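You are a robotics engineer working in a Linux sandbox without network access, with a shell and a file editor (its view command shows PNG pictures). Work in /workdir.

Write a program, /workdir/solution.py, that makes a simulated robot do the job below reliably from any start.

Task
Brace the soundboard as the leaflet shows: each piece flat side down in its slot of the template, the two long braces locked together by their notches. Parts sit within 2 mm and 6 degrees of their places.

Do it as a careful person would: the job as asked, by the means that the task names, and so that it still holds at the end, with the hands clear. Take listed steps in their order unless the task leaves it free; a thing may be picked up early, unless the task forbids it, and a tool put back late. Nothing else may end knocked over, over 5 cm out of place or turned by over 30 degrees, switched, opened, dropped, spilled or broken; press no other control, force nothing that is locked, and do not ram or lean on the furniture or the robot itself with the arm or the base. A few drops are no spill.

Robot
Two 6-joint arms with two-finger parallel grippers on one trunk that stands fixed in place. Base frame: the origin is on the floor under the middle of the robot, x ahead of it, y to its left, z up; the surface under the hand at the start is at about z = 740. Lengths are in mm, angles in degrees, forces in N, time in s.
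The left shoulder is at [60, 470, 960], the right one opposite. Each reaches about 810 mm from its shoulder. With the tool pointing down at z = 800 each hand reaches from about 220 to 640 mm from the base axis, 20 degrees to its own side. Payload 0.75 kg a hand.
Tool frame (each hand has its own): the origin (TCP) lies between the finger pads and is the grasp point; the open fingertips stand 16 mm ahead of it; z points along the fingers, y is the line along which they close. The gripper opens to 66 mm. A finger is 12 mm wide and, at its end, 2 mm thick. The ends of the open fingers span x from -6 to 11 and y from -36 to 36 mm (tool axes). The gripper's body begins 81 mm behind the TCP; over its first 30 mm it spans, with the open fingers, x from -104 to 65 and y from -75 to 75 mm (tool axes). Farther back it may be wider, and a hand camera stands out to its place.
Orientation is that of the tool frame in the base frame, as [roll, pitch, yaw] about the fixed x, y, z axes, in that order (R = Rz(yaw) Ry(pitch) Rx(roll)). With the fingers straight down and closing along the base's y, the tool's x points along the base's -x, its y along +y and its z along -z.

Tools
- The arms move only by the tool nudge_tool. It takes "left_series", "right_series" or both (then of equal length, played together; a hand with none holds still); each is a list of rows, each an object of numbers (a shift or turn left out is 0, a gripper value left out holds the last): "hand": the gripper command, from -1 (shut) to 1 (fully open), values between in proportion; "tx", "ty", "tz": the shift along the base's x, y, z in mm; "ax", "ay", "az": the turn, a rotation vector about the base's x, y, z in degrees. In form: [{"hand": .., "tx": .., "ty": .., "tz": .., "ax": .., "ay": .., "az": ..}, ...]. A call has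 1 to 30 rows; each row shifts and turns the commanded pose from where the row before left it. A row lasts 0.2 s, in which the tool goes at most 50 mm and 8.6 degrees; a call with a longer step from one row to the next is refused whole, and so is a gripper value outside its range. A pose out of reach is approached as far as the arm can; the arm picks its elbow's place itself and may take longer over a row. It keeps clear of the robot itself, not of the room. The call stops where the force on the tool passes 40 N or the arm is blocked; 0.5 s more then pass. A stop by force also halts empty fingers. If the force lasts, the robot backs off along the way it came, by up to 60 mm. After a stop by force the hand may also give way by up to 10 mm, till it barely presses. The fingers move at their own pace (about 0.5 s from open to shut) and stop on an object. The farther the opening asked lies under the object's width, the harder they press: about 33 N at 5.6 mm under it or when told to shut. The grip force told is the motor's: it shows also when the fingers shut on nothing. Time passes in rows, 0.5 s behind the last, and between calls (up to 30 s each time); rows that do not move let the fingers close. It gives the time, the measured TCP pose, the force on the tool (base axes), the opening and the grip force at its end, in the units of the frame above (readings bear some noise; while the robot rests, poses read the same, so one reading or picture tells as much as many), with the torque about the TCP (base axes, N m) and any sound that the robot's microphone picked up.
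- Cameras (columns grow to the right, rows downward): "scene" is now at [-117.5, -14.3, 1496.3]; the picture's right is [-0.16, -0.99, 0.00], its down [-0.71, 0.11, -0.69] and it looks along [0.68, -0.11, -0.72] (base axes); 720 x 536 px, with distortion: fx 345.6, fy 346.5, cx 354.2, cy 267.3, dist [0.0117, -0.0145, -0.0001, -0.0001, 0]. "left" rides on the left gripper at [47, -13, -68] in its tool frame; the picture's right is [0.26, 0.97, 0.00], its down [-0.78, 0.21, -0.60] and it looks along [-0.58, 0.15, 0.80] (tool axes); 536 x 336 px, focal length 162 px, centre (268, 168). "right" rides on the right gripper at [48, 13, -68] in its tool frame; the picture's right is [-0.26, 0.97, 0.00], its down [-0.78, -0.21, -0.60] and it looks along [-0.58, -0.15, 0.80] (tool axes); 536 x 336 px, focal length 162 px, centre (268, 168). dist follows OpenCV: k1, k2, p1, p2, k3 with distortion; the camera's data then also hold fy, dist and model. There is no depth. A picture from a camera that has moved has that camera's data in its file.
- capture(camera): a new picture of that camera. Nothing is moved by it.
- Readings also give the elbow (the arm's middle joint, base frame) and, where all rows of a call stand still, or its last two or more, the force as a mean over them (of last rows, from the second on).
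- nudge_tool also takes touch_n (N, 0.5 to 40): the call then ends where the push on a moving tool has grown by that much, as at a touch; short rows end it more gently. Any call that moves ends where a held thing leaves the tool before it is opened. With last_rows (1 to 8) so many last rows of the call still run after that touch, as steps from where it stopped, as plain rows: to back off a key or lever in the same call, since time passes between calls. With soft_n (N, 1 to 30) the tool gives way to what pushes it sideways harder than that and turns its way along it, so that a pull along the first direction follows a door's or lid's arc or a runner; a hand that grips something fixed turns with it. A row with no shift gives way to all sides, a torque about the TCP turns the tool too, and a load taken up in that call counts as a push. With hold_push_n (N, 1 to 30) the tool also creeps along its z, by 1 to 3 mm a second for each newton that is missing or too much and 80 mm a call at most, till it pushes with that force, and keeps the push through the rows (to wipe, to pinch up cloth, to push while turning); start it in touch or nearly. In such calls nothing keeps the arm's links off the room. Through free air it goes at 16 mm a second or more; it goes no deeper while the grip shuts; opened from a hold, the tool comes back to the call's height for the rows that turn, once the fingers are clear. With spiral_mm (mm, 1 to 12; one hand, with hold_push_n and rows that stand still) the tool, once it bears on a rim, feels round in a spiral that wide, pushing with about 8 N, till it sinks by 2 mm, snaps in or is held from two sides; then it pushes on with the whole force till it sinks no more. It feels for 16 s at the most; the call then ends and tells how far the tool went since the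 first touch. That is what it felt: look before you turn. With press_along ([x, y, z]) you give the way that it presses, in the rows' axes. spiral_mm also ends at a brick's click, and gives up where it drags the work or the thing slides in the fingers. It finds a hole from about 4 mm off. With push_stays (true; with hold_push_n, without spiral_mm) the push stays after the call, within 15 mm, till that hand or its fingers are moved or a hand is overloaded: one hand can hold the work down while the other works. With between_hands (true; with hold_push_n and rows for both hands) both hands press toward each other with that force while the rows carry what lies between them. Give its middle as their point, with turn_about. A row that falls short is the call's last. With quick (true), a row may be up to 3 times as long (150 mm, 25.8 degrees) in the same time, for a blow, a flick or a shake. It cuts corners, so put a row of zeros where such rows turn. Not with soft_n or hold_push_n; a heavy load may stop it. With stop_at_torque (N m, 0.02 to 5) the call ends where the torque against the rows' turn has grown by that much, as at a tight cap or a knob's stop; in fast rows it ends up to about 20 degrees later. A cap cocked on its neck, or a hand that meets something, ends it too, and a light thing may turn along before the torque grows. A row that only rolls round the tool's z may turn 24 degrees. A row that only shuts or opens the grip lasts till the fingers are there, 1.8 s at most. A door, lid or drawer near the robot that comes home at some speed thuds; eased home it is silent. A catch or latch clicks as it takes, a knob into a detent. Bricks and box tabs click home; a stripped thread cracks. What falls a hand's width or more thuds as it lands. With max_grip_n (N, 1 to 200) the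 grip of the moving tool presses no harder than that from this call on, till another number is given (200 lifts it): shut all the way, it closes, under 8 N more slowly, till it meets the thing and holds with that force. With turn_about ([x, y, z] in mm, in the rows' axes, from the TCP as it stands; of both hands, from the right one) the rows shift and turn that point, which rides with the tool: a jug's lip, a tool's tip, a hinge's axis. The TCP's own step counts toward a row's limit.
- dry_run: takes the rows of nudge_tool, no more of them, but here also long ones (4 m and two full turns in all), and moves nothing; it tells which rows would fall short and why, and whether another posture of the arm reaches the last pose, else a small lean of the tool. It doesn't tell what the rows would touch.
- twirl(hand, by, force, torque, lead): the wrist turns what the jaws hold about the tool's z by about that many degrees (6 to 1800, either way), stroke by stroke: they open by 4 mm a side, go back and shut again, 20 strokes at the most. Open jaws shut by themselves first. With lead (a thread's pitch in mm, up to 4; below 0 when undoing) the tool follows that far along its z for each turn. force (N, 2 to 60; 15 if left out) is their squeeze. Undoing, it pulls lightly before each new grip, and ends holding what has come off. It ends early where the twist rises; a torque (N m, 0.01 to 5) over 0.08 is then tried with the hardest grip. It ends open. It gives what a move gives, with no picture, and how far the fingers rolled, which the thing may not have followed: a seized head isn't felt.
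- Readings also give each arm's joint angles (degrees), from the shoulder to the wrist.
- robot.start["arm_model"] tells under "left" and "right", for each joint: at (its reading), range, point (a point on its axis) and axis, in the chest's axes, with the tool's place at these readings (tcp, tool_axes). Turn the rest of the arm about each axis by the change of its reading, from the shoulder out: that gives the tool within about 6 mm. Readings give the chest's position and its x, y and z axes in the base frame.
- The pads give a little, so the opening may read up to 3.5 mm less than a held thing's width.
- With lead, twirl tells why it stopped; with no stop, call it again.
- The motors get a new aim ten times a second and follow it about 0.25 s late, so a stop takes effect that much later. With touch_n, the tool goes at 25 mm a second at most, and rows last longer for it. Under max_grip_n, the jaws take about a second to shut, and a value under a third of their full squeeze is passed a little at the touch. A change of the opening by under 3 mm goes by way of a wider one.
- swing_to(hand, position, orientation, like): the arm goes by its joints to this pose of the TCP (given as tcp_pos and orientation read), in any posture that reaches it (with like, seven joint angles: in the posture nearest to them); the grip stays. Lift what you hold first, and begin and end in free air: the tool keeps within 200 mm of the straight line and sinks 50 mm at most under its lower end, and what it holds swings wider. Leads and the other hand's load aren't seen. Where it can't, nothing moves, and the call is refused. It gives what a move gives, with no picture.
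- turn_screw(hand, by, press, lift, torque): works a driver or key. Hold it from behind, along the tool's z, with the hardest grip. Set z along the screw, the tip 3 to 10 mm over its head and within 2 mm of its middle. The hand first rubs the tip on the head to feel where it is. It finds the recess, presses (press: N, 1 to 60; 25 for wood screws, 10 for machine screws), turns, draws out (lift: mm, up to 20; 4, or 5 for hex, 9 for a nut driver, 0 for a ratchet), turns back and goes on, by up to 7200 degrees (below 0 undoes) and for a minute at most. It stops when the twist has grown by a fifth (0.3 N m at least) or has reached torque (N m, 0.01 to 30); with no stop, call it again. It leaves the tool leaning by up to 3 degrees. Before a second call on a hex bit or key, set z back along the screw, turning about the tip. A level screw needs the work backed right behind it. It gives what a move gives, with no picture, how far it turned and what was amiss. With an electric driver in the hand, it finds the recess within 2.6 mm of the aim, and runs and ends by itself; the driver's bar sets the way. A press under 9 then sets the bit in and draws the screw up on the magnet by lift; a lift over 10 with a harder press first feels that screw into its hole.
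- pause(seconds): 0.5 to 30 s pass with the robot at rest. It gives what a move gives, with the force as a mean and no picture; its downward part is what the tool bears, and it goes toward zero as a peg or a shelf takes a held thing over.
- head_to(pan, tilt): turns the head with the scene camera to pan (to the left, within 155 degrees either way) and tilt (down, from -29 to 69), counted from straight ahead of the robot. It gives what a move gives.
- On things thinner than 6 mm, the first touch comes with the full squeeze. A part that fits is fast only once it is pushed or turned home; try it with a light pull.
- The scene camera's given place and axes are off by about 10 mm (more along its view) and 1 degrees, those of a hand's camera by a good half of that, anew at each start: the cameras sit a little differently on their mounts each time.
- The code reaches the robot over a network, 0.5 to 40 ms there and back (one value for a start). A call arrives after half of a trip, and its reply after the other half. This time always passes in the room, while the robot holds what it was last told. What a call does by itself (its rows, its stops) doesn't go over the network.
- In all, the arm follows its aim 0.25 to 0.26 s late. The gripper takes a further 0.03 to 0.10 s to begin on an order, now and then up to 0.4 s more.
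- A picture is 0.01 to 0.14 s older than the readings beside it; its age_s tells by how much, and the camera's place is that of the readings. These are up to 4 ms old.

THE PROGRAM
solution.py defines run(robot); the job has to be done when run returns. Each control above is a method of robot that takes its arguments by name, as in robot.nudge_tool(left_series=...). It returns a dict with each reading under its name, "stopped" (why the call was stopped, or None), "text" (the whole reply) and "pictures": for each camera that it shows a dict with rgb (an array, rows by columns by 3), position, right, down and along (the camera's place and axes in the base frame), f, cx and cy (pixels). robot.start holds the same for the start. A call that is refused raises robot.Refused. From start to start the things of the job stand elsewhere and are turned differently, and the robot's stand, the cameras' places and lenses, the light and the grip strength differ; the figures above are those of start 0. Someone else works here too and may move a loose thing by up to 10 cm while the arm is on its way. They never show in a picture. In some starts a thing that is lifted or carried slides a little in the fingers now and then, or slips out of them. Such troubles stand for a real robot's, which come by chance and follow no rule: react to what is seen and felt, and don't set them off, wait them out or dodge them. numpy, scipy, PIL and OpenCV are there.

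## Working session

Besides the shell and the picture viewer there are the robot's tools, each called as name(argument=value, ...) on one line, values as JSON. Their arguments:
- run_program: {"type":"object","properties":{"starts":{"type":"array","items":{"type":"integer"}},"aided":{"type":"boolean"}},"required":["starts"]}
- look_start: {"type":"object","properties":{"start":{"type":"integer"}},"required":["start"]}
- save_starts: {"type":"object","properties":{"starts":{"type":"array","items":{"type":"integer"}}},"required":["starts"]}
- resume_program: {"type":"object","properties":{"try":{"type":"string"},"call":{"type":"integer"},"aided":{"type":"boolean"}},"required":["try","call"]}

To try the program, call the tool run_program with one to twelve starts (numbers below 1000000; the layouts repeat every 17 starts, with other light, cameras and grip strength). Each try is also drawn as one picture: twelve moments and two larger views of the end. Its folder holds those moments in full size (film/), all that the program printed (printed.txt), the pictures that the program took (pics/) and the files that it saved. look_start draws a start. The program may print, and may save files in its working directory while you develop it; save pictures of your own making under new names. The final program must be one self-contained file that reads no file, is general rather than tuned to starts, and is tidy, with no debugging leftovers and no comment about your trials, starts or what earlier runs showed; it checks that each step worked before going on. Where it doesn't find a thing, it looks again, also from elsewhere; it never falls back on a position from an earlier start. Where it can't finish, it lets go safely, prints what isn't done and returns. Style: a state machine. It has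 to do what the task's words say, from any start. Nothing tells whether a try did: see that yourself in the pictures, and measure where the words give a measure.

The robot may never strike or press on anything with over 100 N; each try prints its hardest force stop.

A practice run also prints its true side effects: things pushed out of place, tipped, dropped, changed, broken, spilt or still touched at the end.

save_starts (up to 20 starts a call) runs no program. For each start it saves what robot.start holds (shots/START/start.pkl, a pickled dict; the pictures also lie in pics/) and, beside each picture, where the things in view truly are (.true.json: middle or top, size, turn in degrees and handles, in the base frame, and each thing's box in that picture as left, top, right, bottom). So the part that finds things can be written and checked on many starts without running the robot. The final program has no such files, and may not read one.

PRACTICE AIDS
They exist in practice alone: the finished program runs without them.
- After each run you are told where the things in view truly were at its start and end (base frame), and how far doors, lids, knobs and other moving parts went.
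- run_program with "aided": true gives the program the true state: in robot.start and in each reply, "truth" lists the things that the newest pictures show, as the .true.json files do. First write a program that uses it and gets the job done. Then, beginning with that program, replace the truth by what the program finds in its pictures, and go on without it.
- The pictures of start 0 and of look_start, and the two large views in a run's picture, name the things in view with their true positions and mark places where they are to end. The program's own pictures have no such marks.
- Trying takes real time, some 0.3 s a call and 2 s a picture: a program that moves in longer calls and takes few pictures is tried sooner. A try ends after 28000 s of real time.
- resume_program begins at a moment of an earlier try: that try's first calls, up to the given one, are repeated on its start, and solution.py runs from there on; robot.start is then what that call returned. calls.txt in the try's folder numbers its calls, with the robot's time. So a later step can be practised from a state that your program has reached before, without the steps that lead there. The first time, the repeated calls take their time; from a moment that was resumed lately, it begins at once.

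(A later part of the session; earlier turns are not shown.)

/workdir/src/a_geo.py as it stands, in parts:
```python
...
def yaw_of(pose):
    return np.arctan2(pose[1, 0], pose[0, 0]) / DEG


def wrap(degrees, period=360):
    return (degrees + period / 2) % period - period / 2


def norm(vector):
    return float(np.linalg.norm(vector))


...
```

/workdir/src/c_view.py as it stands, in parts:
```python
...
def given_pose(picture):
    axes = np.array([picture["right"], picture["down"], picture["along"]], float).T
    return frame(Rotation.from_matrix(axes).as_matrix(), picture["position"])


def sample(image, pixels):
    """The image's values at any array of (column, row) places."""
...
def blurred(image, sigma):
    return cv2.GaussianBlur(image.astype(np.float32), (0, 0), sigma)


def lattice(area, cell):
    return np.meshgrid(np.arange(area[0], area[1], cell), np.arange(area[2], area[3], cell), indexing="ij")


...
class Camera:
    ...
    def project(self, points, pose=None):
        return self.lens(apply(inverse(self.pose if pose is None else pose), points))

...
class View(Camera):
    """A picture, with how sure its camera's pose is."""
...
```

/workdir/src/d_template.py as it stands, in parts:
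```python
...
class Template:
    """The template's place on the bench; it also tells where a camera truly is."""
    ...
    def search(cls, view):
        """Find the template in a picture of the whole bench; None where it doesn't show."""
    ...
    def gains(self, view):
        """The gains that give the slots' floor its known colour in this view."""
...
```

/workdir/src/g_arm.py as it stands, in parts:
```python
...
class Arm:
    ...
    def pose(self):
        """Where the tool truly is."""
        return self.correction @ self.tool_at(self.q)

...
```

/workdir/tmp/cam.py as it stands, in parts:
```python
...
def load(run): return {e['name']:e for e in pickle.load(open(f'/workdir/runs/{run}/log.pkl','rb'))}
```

```bash
cd /workdir; cat src/g_arm.py src/h_bench.py; cat tmp/exp1.py
```

```text
# ----------------------------------------------------------------------------
# An arm. Its readings are off by a shift of its base, a turn of each joint and
# a slip of the camera's mount; these are learnt from views of the template.
# ----------------------------------------------------------------------------

ERROR_SIZE = np.r_[10, 10, 4, [3] * 6, [4] * 3, [0.6] * 3]
MODEL_SPREAD = spread_of(0.6, 0.6, 0.6, 0.17, 0.17, 0.17)
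SAG = np.array([0, -1.1, -0.45, 0, 0, 0])
DEAD_BAND = np.array([0.13, 0.65, 0.36, 0.1, 0.15, 0.2])
STIFFNESS = np.array([1.0, 1.7, 1.7, 0.5, 0.5, 0.2])
ROW_SHIFT, ROW_TURN, MOST_ROWS = 45.0, 8.0, 30
FULLY_OPEN = 66.0


class Trouble(Exception):
    """A step didn't work."""


class Arm:
    def __init__(self, rig, side):
        self.rig, self.side = rig, side
        self.error, self.doubt = np.zeros(15), np.diag(ERROR_SIZE ** 2)
        self.sightings, self.fingertips = [], None
        self.correction = np.eye(4)
        self.leads = SAG + np.outer([-1, 1], DEAD_BAND)
        self.command = forward(side, self.q + SAG)

    def reading(self, name):
        return self.rig.reading[f"{self.side}_{name}"]

    @property
    def opening(self):
        return self.reading("opening")

    @property
    def read_pose(self):
        rotation = Rotation.from_euler("xyz", self.reading("orientation"), degrees=True).as_matrix()
        return frame(rotation, self.reading("tcp_pos"))

    @property
    def q(self):
        rounded, exact = np.delete(self.reading("joint angles"), 2), joints_for(self.side, self.read_pose)
        return exact if exact is not None and abs(exact - rounded).max() < 1 else rounded

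    def tool_at(self, q, error=None):
        error = self.error if error is None else error
        return shift(*error[:3]) @ forward(self.side, q + error[3:9])

    def mount(self, error=None):
        return MOUNT[self.side] @ twist((self.error if error is None else error)[9:])

    def camera_at(self, q, error=None):
        return self.tool_at(q, error) @ self.mount(error)

    @property
    def pose(self):
        """Where the tool truly is."""
        return self.correction @ self.tool_at(self.q)

    def joints(self, pose, margin=0.0):
        """The readings with which the tool truly stands at this pose; None out of reach."""
        q = joints_for(self.side, shift(*-self.error[:3]) @ inverse(self.correction) @ pose)
        if q is None:
            return None
        q = q - self.error[3:9]
        room = np.r_[(JOINT_MAX - q)[[1, 5]] * (2, 0.3), (q - JOINT_MIN)[5] * 0.3, q[2] - 20, q[4] - 12,
                     70 - abs(q[3]), 160 - q[2], 122 - q[4], 100 - abs(q[0])]
        return q if room.min() > margin else None

    def camera_spread(self):
        q = self.q
        camera = self.camera_at(q)
        slope = jacobian(lambda error: offset(camera, self.camera_at(q, error)), self.error)[1]
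        return 2 * (slope @ self.doubt @ slope.T + MODEL_SPREAD)

    def learn(self, view):
        """Take a view that the template has located into the model of the arm's errors."""
        if (np.sqrt(np.diag(view.spread)) < [0.7, 0.7, 0.7, 0.2, 0.2, 0.2]).all():
            weights = np.linalg.cholesky(np.linalg.inv(view.spread + MODEL_SPREAD)).T
            apart = [sighting for sighting in self.sightings if abs(sighting[0] - view.q).max() > 4]
            self.sightings = apart + [(view.q, view.pose, weights)]
            self.refit()

    def refit(self):
        def misses(error):
            parts = [weights @ offset(seen, self.camera_at(q, error)) for q, seen, weights in self.sightings]
            if self.fingertips:
                view, points, pixels, normals = self.fingertips
                parts.append(((view.project(points, self.mount(error)) - pixels) * normals).sum(1) / 0.6)
            return np.concatenate(parts)

        prior = np.diag(ERROR_SIZE ** -2.0)
        for rounds in range(3 if len(self.sightings) < 8 else 1):
            value, slope = jacobian(misses, self.error)
            weight = 1 / (1 + (value / 3) ** 2) if rounds or len(self.sightings) >= 8 else np.ones(len(value))
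            self.doubt = np.linalg.inv((slope.T * weight) @ slope + prior)
            self.error = self.error - self.doubt @ (slope.T @ (weight * value) + prior @ self.error)

    def find_fingertips(self, views):
        """Learn the camera's mount from the fingertips, which stand still while the background changes."""
        view = copy.copy(views[0])
        view.rgb = np.percentile([each.rgb for each in views], 80, axis=0).astype(np.float32)
        for reach in (8, 5, 3, 2):
            view.pose = self.mount()
            edges = fingertip_edges(view, self.opening, reach)
            if edges:
                self.fingertips = (view, *edges)
                self.refit()

    def adopt(self, view):
        """Trust this view of the arm's own camera over the model, while the arm stays near."""
        self.correction = view.pose @ inverse(self.camera_at(view.q))

    def parts(self):
        pose = self.pose
        return ([apply(pose, part) for part in finger_parts(self.opening) + body_parts(self.side)]
                + [part + self.error[:3] for part in arm_parts(self.side, self.q + self.error[3:9])])

    # Moving

    def play(self, commands, **options):
        """Command these poses row by row; the reason where the robot stopped."""
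        rows, last = [], self.command
        for command in commands:
            step = difference(last, command)
            count = int(np.ceil(max(norm(step[:3]) / ROW_SHIFT, norm(step[3:]) / ROW_TURN, 1)))
            rows += [dict(zip(("tx", "ty", "tz", "ax", "ay", "az"), map(float, step / count)))] * count
            last = command
        for first in range(0, len(rows), MOST_ROWS):
            stopped = self.rig.call("nudge_tool", **{f"{self.side}_series": rows[first:first + MOST_ROWS]}, **options)
            if stopped:
                self.command = self.read_pose if "measured one" in stopped else forward(self.side, self.q + SAG)
                return stopped
        self.command = last
        return None

    def loaded(self, q, force):
        """How far the joints' aims must lead for the tool to push with this force."""
        tip = apply(forward(self.side, q), FINGERTIP)
        slope = jacobian(lambda angles: apply(forward(self.side, angles), FINGERTIP) - tip, q)[1]
        return slope.T @ np.asarray(force, float) / 1000 / DEG / STIFFNESS

    def follow(self, path, force=None, settle=1):
        """Go along joint readings. Each aim leads by what the joint's friction takes up."""
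        path = np.array([self.q, *path])
        ways = np.zeros(6, int)
        commands = []
        for i in range(1, len(path)):
            ahead = path[min(i + 2, len(path) - 1)] - path[max(i - 2, 0)]
            ways = np.where(abs(ahead) > 0.03, np.sign(ahead), ways).astype(int)
            lead = np.where(ways == 0, self.leads.mean(0), np.where(ways > 0, self.leads[1], self.leads[0]))
            if force is not None:
                lead = lead + self.loaded(path[i], force)
            aim = np.clip(path[i] + lead, JOINT_MIN + [0, 0, 12, 0, 0, 0.5], JOINT_MAX - 0.2)
            commands.append(forward(self.side, aim))
        stopped = self.play(commands + commands[-1:] * settle)
        if stopped:
            raise Trouble(f"the {self.side} arm was stopped: {stopped}")
        return ways

    def move(self, path):
        """Follow a path through free air, and learn the joints' leads from how it ends."""
        far = abs(path[-1] - self.q).max() > 8
        ways = self.follow(path)
        short = np.clip(path[-1] - self.q, -1, 1)
        self.leads += short * (np.array([ways < 0, ways > 0]) | (far & (ways != 0)))
        width = np.clip(self.leads[1] - self.leads[0], 0.6 * DEAD_BAND, 3.2 * DEAD_BAND)
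        self.leads = np.where(ways > 0, self.leads[1] - np.outer([1, 0], width), self.leads[0] + np.outer([0, 1], width))

    def line(self, pose, pace):
        """Joint readings along the straight way to a pose, pace mm to a row."""
        start = self.pose
        step = difference(start, pose)
        count = int(np.ceil(max(norm(step[:3]), 3 * norm(step[3:])) / pace)) + 1
        path = [self.joints(moved(start, step * part), -3) for part in eased(count)]
        if any(q is None for q in path):
            raise Trouble(f"the {self.side} arm can't reach there")
        return path

    def glide(self, pose, pace=8.0, within=None, tries=5):
        """Go straight to a pose; with within, correct till the fingertips are that near."""
        self.move(self.line(pose, pace))
        for _ in range(tries if within else 0):
            miss = difference(self.pose @ shift(*FINGERTIP), pose @ shift(*FINGERTIP))
            if norm(miss[:3]) < within and norm(miss[3:]) < 0.5 * within:
                break
            self.move(self.line(pose, pace))

    def set_fingers(self, opening, **options):
        row = {"hand": float(np.clip(2 * opening / FULLY_OPEN - 1, -1, 1))}
        self.rig.call("nudge_tool", **{f"{self.side}_series": [row, {"tx": 0}, {"tx": 0}]}, **options)

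    def swing(self, q):
        """Go by the joints to these readings; this also fixes the commanded pose anew."""
        command = forward(self.side, q + self.leads.mean(0))
        stopped = self.rig.call("swing_to", hand=self.side, position=command[:3, 3].tolist(),
                                orientation=Rotation.from_matrix(command[:3, :3]).as_euler("xyz", True).tolist(),
                                like=np.insert(q, 2, 0).tolist())
        self.command = forward(self.side, self.q + SAG) if stopped else command
        self.correction = np.eye(4)


def eased(count):
    """The shares of a way after each of so many rows, slow at both ends."""
    time = np.arange(1, count + 1) / count
    return time - 0.8 * np.sin(2 * np.pi * time) / (2 * np.pi)


def tool_pose(tip, heading, pitch=0.0, lean=0.0):
    """The tool with its fingertips at tip. Its camera looks toward heading, where pitch turns the fingers too;
    lean turns them to the left of that."""
    return flat_pose(*tip, heading) @ turn("x", lean) @ turn("y", -pitch) @ POINTING_DOWN @ shift(*-FINGERTIP)


# ----------------------------------------------------------------------------
# The bench: what stands on it, and how high
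# ----------------------------------------------------------------------------

REST_HEIGHT = 14.0
TALL = 1200.0


class Ground:
    """A map of heights about the template. What no view shows as bare bench counts as a low thing."""

    CELL = 2.0

    def __init__(self, template, scene):
        x, y = template.pose[:2, 3]
        self.area = (x - 400, x + 440, y - 800, y + 800)
        self.xs, self.ys = lattice(self.area, self.CELL)
        self.bare, seen = self.shows_bench(scene)
        local = apply(inverse(template.pose), self.points(0))
        self.board = self.within(local, BOARD_BOX, 1)
        wide = ndimage.binary_opening(self.bare, iterations=4)
        near, left, right = self.xs[wide].min(), self.ys[wide].max(), self.ys[wide].min()
        self.bench = (self.xs > near) & (self.ys < left) & (self.ys > right)
        self.fixed = np.where(self.board, BOARD_Z, BENCH_Z)
        self.fixed[self.painted(apply(template.pose, outline(90)[0]))] = FLOOR_Z + SLOT_DEPTH
        things = ndimage.binary_opening(self.bench & seen & ~self.bare & ~self.within(local, BOARD_BOX, 12), iterations=6)
        labels = ndimage.label(things)[0]
        self.upright = things & np.isin(labels, labels[-30:])
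        self.fixed[self.upright | (self.ys < right - 25)] = TALL
        self.fixed[self.ys > left + 60] = BENCH_Z + 120

    def points(self, z):
        return np.dstack([self.xs, self.ys, 0 * self.xs + z])

    @staticmethod
    def within(points, area, margin):
        x, y = points[..., 0], points[..., 1]
        return (x > area[0] - margin) & (x < area[1] + margin) & (y > area[2] - margin) & (y < area[3] + margin)

    def shows_bench(self, view):
        pixels = view.project(self.points(BENCH_Z + 3))
        seen, rgb = view.sees(pixels), sample(view.rgb, pixels)
        return seen & (rgb[..., 0] + 2 < 0.9 * rgb[..., 1]), seen

    def carve(self, view):
        self.bare |= self.shows_bench(view)[0] & (np.hypot(self.xs - view.eye[0], self.ys - view.eye[1]) < 250)

    def cells(self, points):
        cells = np.round((points[..., :2] - [self.area[0], self.area[2]]) / self.CELL).astype(int)
        return tuple(np.clip(cells[..., axis], 0, self.xs.shape[axis] - 1) for axis in (0, 1))

    def painted(self, corners):
        mask = np.zeros(self.xs.shape, np.uint8)
        cv2.fillPoly(mask, [np.int32(np.stack(self.cells(corners)[::-1], -1))], 1)
        return mask > 0

    def heights(self, standing, without=None):
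        """The heights with these pieces, as (shape, pose), and less the one that is to be moved."""
        heights = np.where(self.bench & ~self.bare & ~self.board, np.maximum(self.fixed, BENCH_Z + REST_HEIGHT), self.fixed)
        if without:
            cells = self.cells(apply(without[1], without[0].skin * [1.03, 1 + 6 / without[0].width, 1]))
            heights[cells] = self.fixed[cells]
        for shape, pose in standing:
            points = apply(pose, shape.skin)
            np.maximum.at(heights, self.cells(points), points[:, 2])
        return Relief(self, heights)


class Relief:
    def __init__(self, ground, heights):
        self.ground, self.heights = ground, heights
        self.widened = ndimage.maximum_filter(heights, 11)

    def clearance(self, points, wide=False):
        """How far the lowest of these points is above what is under it, or with wide, near it."""
        return float((points[:, 2] - (self.widened if wide else self.heights)[self.ground.cells(points)]).min())


def stances(kind):
    """How a piece may lie on the bench or, if it is thin, on the rest."""
    if kind == "flat neck brace":
        return [np.eye(4), shift(z=REST_HEIGHT)]
    if kind != "bridge plate":
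        return [np.eye(4)]
    return ([shift(z=z) for z in (0, 6, REST_HEIGHT)] + [shift(z=10) @ turn("y", tilt) for tilt in (-14, 14)]
            + [shift(z=abs(tilt) / 4) @ turn("x", tilt) for tilt in (-45, -22, 22, 45)])


def survey(ground, scene, kinds, places):
    """Poses and merits of the pieces of these kinds. Long ones go first, and leave their places to no other."""
    found = []
    for kind in sorted(set(kinds), key=lambda kind: -SHAPES[kind].length * (not SHAPES[kind].thin or kind[0] == "f")):
        shape, wanted = SHAPES[kind], kinds.count(kind)
        for pose, merit in candidates(shape, [scene], places, stances(kind)[:2], wanted + 2) if len(places) else []:
            if wanted and merit > 0.45 and (abs(apply(inverse(pose), places)[:, :2]) < 4).all(1).any():
                found.append((kind, pose, merit))
                places = places[(abs(apply(inverse(pose), places)[:, :2]) > shape.high[:2] + 7).any(1)]
                wanted -= 1
    return found


import pickle
class Rig:
    def __init__(self, robot):
        self.robot, self.reading = robot, robot.start
        self.arms = {s: Arm(self, s) for s in SIDE}
    def call(self, name, **arguments):
        self.reading = getattr(self.robot, name)(**arguments)
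        if self.reading["stopped"]: print("STOP", self.reading["stopped"], self.reading["text"][:500])
        return self.reading["stopped"] and self.reading["text"]
    def look(self, side):
        arm = self.arms[side]
        pic = self.robot.capture(camera=side)["pictures"][side]
        view = View(side, pic, arm.camera_at(arm.q), arm.camera_spread()); view.q = arm.q
        view.hidden = shadow(view, [apply(arm.tool_at(arm.q), p) for p in finger_parts(arm.opening)])
        model = view.pose
        if self.template.locate(view, 3 if len(arm.sightings) < 4 else 1): arm.learn(view)
        LOG.append(dict(cam=side, pic=pic, q=view.q, pose=view.pose, spread=view.spread, located=view.located, opening=arm.opening))
        if VERB: print(side, view.located, getattr(view, "quality", 0), offset(model, view.pose))
        return view
LOG = []
def run(robot):
    global VERB
    np.set_printoptions(precision=2, suppress=True, linewidth=200)
    rig = Rig(robot); VERB = False
    for s, arm in rig.arms.items():
        arm.swing(arm.joints(tool_pose((300, -460 * SIDE[s], 985), 0)))
    pic = robot.capture(camera="scene")["pictures"]["scene"]
    scene = View("scene", pic, given_pose(pic), None)
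    rig.template = T = Template.search(scene)
    LOG.append(dict(cam="scene", pic=pic, pose=scene.pose, T=T.pose))
    def go(arm, pose):
        q0, q1 = arm.q, arm.joints(pose)
        if q1 is None: print("unreachable"); return False
        n = int(abs(q1 - q0).max() / 5) + 3
        path = [q0 + (q1 - q0) * t for t in eased(n)]
        for i, q in enumerate(path):
            p = arm.tool_at(q); low = min(arm.pose[2, 3], pose[2, 3])
            if p[2, 3] < low and arm.joints(raised(p, low - p[2, 3])) is not None: path[i] = arm.joints(raised(p, low - p[2, 3]))
        arm.move(path); return True
    for s, arm in rig.arms.items():
        sh = shoulder(s); d = T.pose[:3, 3] - sh; az = np.arctan2(d[1], d[0]) / DEG; views = []
        for a, r, z, hd, p, l in ((0, 560, 900, 0, 10, 0), (-12, 620, 860, 0, 25, 0), (10, 540, 840, -60, 0, -10), (-10, 540, 840, 60, 0, 10), (0, 660, 830, 0, 35, 0), (0, 470, 900, 0, 15, 15), (0, 570, 830, 140 * SIDE[s], 0, 0)):
            tip = sh + r * np.array([np.cos((az + a) * DEG), np.sin((az + a) * DEG), 0]); tip[2] = z
            if go(arm, tool_pose(tip, az + hd, p, l)): views.append(rig.look(s))
        e0 = arm.error.copy(); arm.find_fingertips(views)
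        v, pts, px, nn = arm.fingertips
        print(s, len(arm.sightings), arm.error, "finger d", (arm.error - e0)[9:], len(pts), np.std(((v.project(pts, arm.mount()) - px) * nn).sum(1)).round(2))
        o = T.pose[:3, 3]
        for x, y, z, hd in ((-60, 370, 880, 0), (60, 370, 880, 0), (0, 450, 820, -70), (-100, 300, 800, 0)) if s == "left" else ((-90, -340, 880, 0), (40, -340, 880, 0), (-30, -420, 820, 70), (-80, -300, 800, -20), (-60, -330, 800, 150)):
            if go(arm, tool_pose((o[0] + x, o[1] + y, z), hd, 10)): rig.look(s)
        LOG.append(dict(cam="cal", side=s, error=arm.error, doubt=arm.doubt))
        go(arm, tool_pose((300, -460 * SIDE[s], 985), 0))
    pickle.dump(LOG, open("log.pkl", "wb"))
```

View /workdir/start0/pics/000_scene.png

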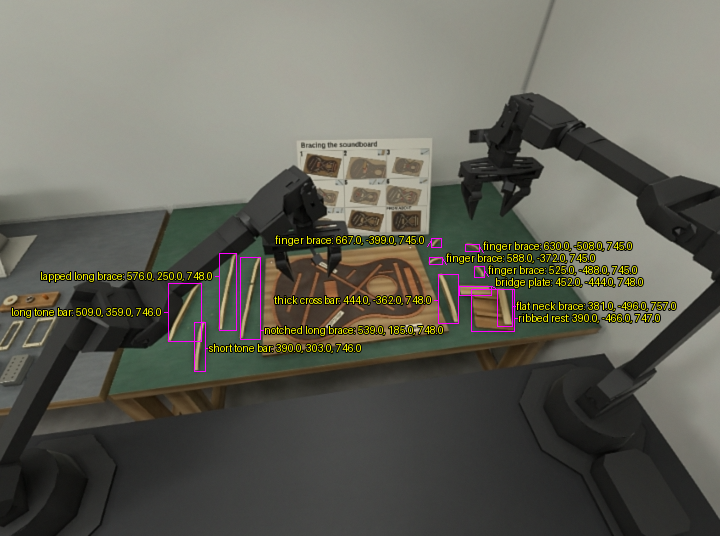

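```bash
cd /workdir; ls; ls runs shots tmp; cat tmp/dev.py tmp/mont.py tmp/t16.py tmp/build.sh; cat shots/0/pics/000_scene.true.json | head -c 3000
```

```text
pics
runs
shots
solution.py
src
start0
tmp
runs:
002_start1
003_start0
004_start0
005_start0
006_start0
006_start13
006_start4
007_start0
008_start0
009_start10
009_start14
009_start6
009_start7

shots:
0
1
10
11
12
13
14
15
16
2
3
4
5
6
7
8
9

tmp:
CAL.pkl
D.pkl
TP.pkl
V.pkl
V4.pkl
VM.pkl
base.py
build.sh
cam.py
db.py
dev.py
exp1.py
g.py
kin.py
mont.py
pt.py
sheet.py
sheet0.png
sheet1.png
sheet2.png
t1.py
t10.py
t11.py
t12.py
t13.py
t14.py
t15.py
t16.py
t2.py
t3.py
t4.py
t5.py
t6.py
t7.py
t8.py
t9.py
tb.py
tb2.py
v.png
v2.png
import glob,pickle,sys,time,json
exec(''.join(open(f).read() for f in sorted(glob.glob('/workdir/src/*.py'))))
np.set_printoptions(suppress=True,linewidth=170,precision=2)
def read(r,h): return frame(Rotation.from_euler('xyz',r[h+'_orientation'],degrees=True).as_matrix(),r[h+'_tcp_pos'])
def blackmask(v):
    g=blurred(v.raw,1); m=((g.max(2)<48)&(g[...,0]<1.2*g[...,1]+1)&(g[...,1]<1.2*g[...,0]+1)).astype(np.uint8)
    m=cv2.morphologyEx(m,cv2.MORPH_OPEN,np.ones((5,5))); return cv2.dilate(m,np.ones((5,5))).astype(np.float32)
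import cv2,numpy as np,sys
def mont(files,out,cols=3,scale=1.0,flip=False,crop=None):
    a=[]
    for f in files:
        im=cv2.imread(f) if isinstance(f,str) else f
        if crop: im=im[crop[1]:crop[3],crop[0]:crop[2]]
        if flip: im=im[::-1,::-1]
        im=cv2.resize(im,None,fx=scale,fy=scale,interpolation=cv2.INTER_CUBIC if scale>=1 else cv2.INTER_AREA)
        if isinstance(f,str): cv2.putText(im,f.split('/')[-1][:-4],(3,16),0,.6,(0,0,255),2)
        a.append(im)
    H=max(x.shape[0] for x in a); W=max(x.shape[1] for x in a)
    a=[cv2.copyMakeBorder(x,0,H-x.shape[0],0,W-x.shape[1],0) for x in a]
    while len(a)%cols: a.append(a[0]*0)
    cv2.imwrite(out,np.vstack([np.hstack(a[i:i+cols]) for i in range(0,len(a),cols)]))
from dev import *
from mont import mont
ims=[]
for s in (6,7,10,14):
    L=pickle.load(open(f'../runs/009_start{s}/log.pkl','rb')); e=L[0]; v=View('scene',e['pic'],e['pose'],spread_of(.5,.5,.5,.05,.05,.05)); T=Template(e['T'])
    v.balance(T.gains(v)); o=T.pose[:3,3]
    tr=json.load(open(f'../shots/{s}/pics/000_scene.true.json'))['things']; t0=time.time()
    G=Ground(T,v); pl=G.points(BENCH_Z)[G.bench&~G.board&~ndimage.binary_dilation(G.upright,iterations=3)&ndimage.binary_dilation(~G.bare,iterations=6)]
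    F=survey(G,v,[x[0] for x in SLOTS.values()],pl); out=[]
    for k,P,m in F:
        d=[(norm(P[:2,3]-t['centre'][:2]),t) for t in tr if t['name']==k or 'long brace' in k and 'long brace' in t['name']]; d,t=min(d,key=lambda a:a[0])
        out.append('%s %.2f(%d,%d)'%(k[:6],m,d,wrap(yaw_of(P)-t['yaw'],360 if SHAPES[k].notch else 180)))
    print(s,round(time.time()-t0,1),*out)
    HV=[]
    for k in L:
        if k['cam']=='right':
            w=View('right',k['pic'],k['pose'],k['spread']); w.hidden=shadow(w,[apply(k['pose']@inverse(MOUNT['right']@twist(L[-1]['error'][9:])),p) for p in finger_parts(k['opening'])]); HV.append(w)
    HV=HV[-5:]
    for w in HV: G.carve(w)
    t0=time.time(); pl2=G.points(BENCH_Z)[::2,::2][(G.bench&~G.board&~G.bare&(G.ys<o[1])&~G.upright)[::2,::2]]
    sh=SHAPES['bridge plate']; t=[t for t in tr if t['name']=='bridge plate'][0]
    VV=[HV[1],HV[2],HV[4],v]
    for P,m in candidates(sh,VV,pl2,stances('bridge plate'),4):
        f=Fit(sh,VV[:3],P,P,spread_of(3,3,3,5,5,5)); c=apply(f.pose,[0,0,2.2])
        print('   plate %.2f'%m,(c-t['centre']).round(1),round(wrap(yaw_of(f.pose)-t['yaw'],180)),'tilt',round(np.arccos(f.pose[2,2])/DEG,1),t['tilt'],'share %.2f'%f.share,f.shown,round(f.strain,1))
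    print('   t',round(time.time()-t0,1))
    H=G.heights([(SHAPES[k],P) for k,P,m in F]).heights
    ims.append(cv2.applyColorMap(np.uint8(np.clip((H-738)*9,0,255)),cv2.COLORMAP_JET)[::-1,::-1][30:-60])
mont(ims,'v.png',cols=2)
cd /workdir; cat src/*.py > solution.py
{"time_s": 0.0, "things": [{"name": "notched long brace", "centre": [539.0, 185.0, 748.0], "size": [292.0, 8.0, 16.0], "yaw": -7.0, "tilt": 0, "foot_top_z": [740.0, 756.0], "box": [240, 257, 260, 339]}, {"name": "lapped long brace", "centre": [576.0, 250.0, 748.0], "size": [292.0, 8.0, 16.0], "yaw": 177.0, "tilt": 0, "foot_top_z": [740.0, 756.0], "box": [219, 253, 236, 330]}, {"name": "thick cross bar", "centre": [444.0, -362.0, 748.0], "size": [170.0, 11.0, 17.0], "yaw": -4.0, "tilt": 0, "foot_top_z": [740.0, 757.0], "box": [438, 274, 458, 323]}, {"name": "long tone bar", "centre": [509.0, 359.0, 746.0], "size": [196.0, 8.0, 13.0], "yaw": -13.0, "tilt": 0, "foot_top_z": [740.0, 753.0], "box": [168, 283, 201, 341]}, {"name": "short tone bar", "centre": [390.0, 303.0, 746.0], "size": [140.0, 8.0, 13.0], "yaw": 2.0, "tilt": 0, "foot_top_z": [740.0, 753.0], "box": [194, 322, 205, 371]}, {"name": "finger brace", "centre": [667.0, -399.0, 745.0], "size": [44.0, 7.0, 11.0], "yaw": 130.0, "tilt": 0, "foot_top_z": [740.0, 751.0], "box": [431, 238, 441, 247]}, {"name": "finger brace", "centre": [588.0, -372.0, 745.0], "size": [44.0, 7.0, 11.0], "yaw": -75.0, "tilt": 0, "foot_top_z": [740.0, 751.0], "box": [429, 257, 442, 264]}, {"name": "finger brace", "centre": [525.0, -488.0, 745.0], "size": [44.0, 7.0, 11.0], "yaw": -170.0, "tilt": 0, "foot_top_z": [740.0, 751.0], "box": [474, 266, 484, 277]}, {"name": "finger brace", "centre": [630.0, -508.0, 745.0], "size": [44.0, 7.0, 11.0], "yaw": 44.0, "tilt": 0, "foot_top_z":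 [740.0, 751.0], "box": [465, 244, 479, 251]}, {"name": "bridge plate", "centre": [452.0, -444.0, 748.0], "size": [84.0, 32.0, 4.0], "yaw": -99.0, "tilt": 0, "foot_top_z": [746.0, 751.0], "box": [459, 286, 491, 295]}, {"name": "flat neck brace", "centre": [381.0, -496.0, 757.0], "size": [120.0, 18.0, 6.0], "yaw": -16.0, "tilt": 0, "foot_top_z": [754.0, 760.0], "box": [497, 289, 512, 326]}, {"name": "ribbed rest", "centre": [390.0, -466.0, 747.0], "size": [96.0, 136.0, 14.0], "yaw": -106.0, "tilt": 0, "foot_top_z": [740.0, 754.0], "box": [471, 289, 514, 331]}]}
```

```bash
cd /workdir/tmp; cat > t17.py <<'EOF'
from dev import *
TP={}
for s in range(17):
    st=pickle.load(open(f'../shots/{s}/start.pkl','rb')); pic=st['pictures']['scene']
    v=View('scene',pic,given_pose(pic),None); t0=time.time(); T=Template.search(v)
    if T is None: print(s,'none'); continue
    g=T.gains(v)
    xs,ys=lattice((-150,150,-560,560),4); P=np.dstack([xs+T.pose[0,3],ys+T.pose[1,3],0*xs+740])[abs(ys)>290]
    c=sample(blurred(v.raw,1),v.project(P)); c=c[c.max(1)>55]; r=c[:,0]/c[:,1]
    tr=json.load(open(f'../shots/{s}/pics/000_scene.true.json'))['things']
    o=T.pose[:3,3]; TP[s]=T.pose
    print(s,'%.1fs'%(time.time()-t0),o[:2].round(),round(yaw_of(T.pose)),'gains',g,'r/g',np.percentile(r,[5,25,50,75,90,97]), 'fingers',[(round(norm(np.array(t['centre'][:2])-[60,-470])),round(abs(wrap(t['yaw']-np.degrees(np.arctan2(t['centre'][1]+470,t['centre'][0]-60)),180)))) for t in tr if t['name']=='finger brace'])
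pickle.dump(TP,open('TP.pkl','wb'))
EOF
python t17.py
```

```text
0 0.8s [ 505. -125.] -91 gains [1.15 1.   0.85] r/g [0.71 0.73 0.74 0.82 1.09 1.33] fingers [(611, 57), (537, 86), (465, 12), (571, 48)]
1 2.2s [ 450. -166.] -90 gains [1.17 1.05 0.87] r/g [0.74 0.75 0.76 0.8  1.05 1.15] fingers [(471, 67), (533, 1), (691, 38), (556, 14)]
2 0.7s [ 485. -112.] -90 gains [0.97 0.92 0.84] r/g [0.79 0.8  0.81 0.92 1.2  1.45] fingers [(460, 23), (461, 68), (714, 72), (569, 34)]
3 0.7s [ 503. -101.] -90 gains [1.2  1.06 0.9 ] r/g [0.72 0.74 0.75 0.83 1.11 1.36] fingers [(665, 63), (597, 41), (593, 46), (551, 5)]
4 0.7s [ 502. -137.] -90 gains [1.34 1.15 0.96] r/g [0.69 0.7  0.71 0.76 1.06 1.31] fingers [(641, 61), (561, 0), (518, 47), (598, 85)]
5 0.7s [ 511. -131.] -90 gains [1.02 0.85 0.71] r/g [0.68 0.69 0.71 0.81 1.05 1.25] fingers [(646, 55), (520, 9), (554, 42), (549, 25)]
6 0.7s [554. -21.] -91 gains [1.04 0.9  0.77] r/g [0.72 0.74 0.75 0.91 1.12 1.35] fingers [(653, 71), (544, 35), (574, 26), (568, 76)]
7 0.7s [ 456. -124.] -91 gains [1.24 1.11 0.92] r/g [0.73 0.74 0.75 0.86 1.13 1.35] fingers [(495, 38), (515, 13), (423, 2), (341, 44)]
8 0.7s [537. -23.] -90 gains [1.4  1.23 1.05] r/g [0.7  0.71 0.72 0.75 1.09 1.34] fingers [(663, 7), (578, 15), (716, 19), (506, 43)]
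9 0.7s [503. -72.] -90 gains [1.1  0.95 0.77] r/g [0.73 0.74 0.75 0.81 1.08 1.34] fingers [(588, 33), (526, 30), (455, 14), (597, 43)]
10 0.7s [ 501. -119.] -91 gains [0.96 0.86 0.74] r/g [0.75 0.76 0.77 0.82 1.11 1.36] fingers [(601, 22), (487, 38), (488, 57), (559, 56)]
11 2.4s [ 533. -120.] -91 gains [1.19 0.96 0.76] r/g [0.68 0.69 0.7  0.93 1.04 1.26] fingers [(631, 9), (570, 15), (675, 44), (603, 23)]
12 0.8s [556.  -2.] -90 gains [1.25 1.1  0.93] r/g [0.72 0.73 0.74 0.76 1.08 1.35] fingers [(687, 75), (621, 65), (683, 22), (481, 29)]
13 0.7s [ 507. -122.] -90 gains [1.1  0.95 0.78] r/g [0.72 0.73 0.74 0.78 1.07 1.34] fingers [(684, 0), (614, 86), (462, 9), (545, 14)]
14 0.8s [563. -72.] -90 gains [1.24 1.13 0.97] r/g [0.75 0.76 0.77 0.89 1.13 1.4 ] fingers [(658, 31), (572, 21), (624, 8), (532, 21)]
15 0.7s [548. -63.] -89 gains [1.16 1.   0.8 ] r/g [0.71 0.72 0.73 0.86 1.09 1.34] fingers [(632, 65), (564, 78), (548, 16)]
16 0.7s [ 498. -132.] -91 gains [1.45 1.25 1.  ] r/g [0.7  0.71 0.73 0.83 1.08 1.33] fingers [(507, 20), (522, 22), (567, 9), (568, 75)]
```

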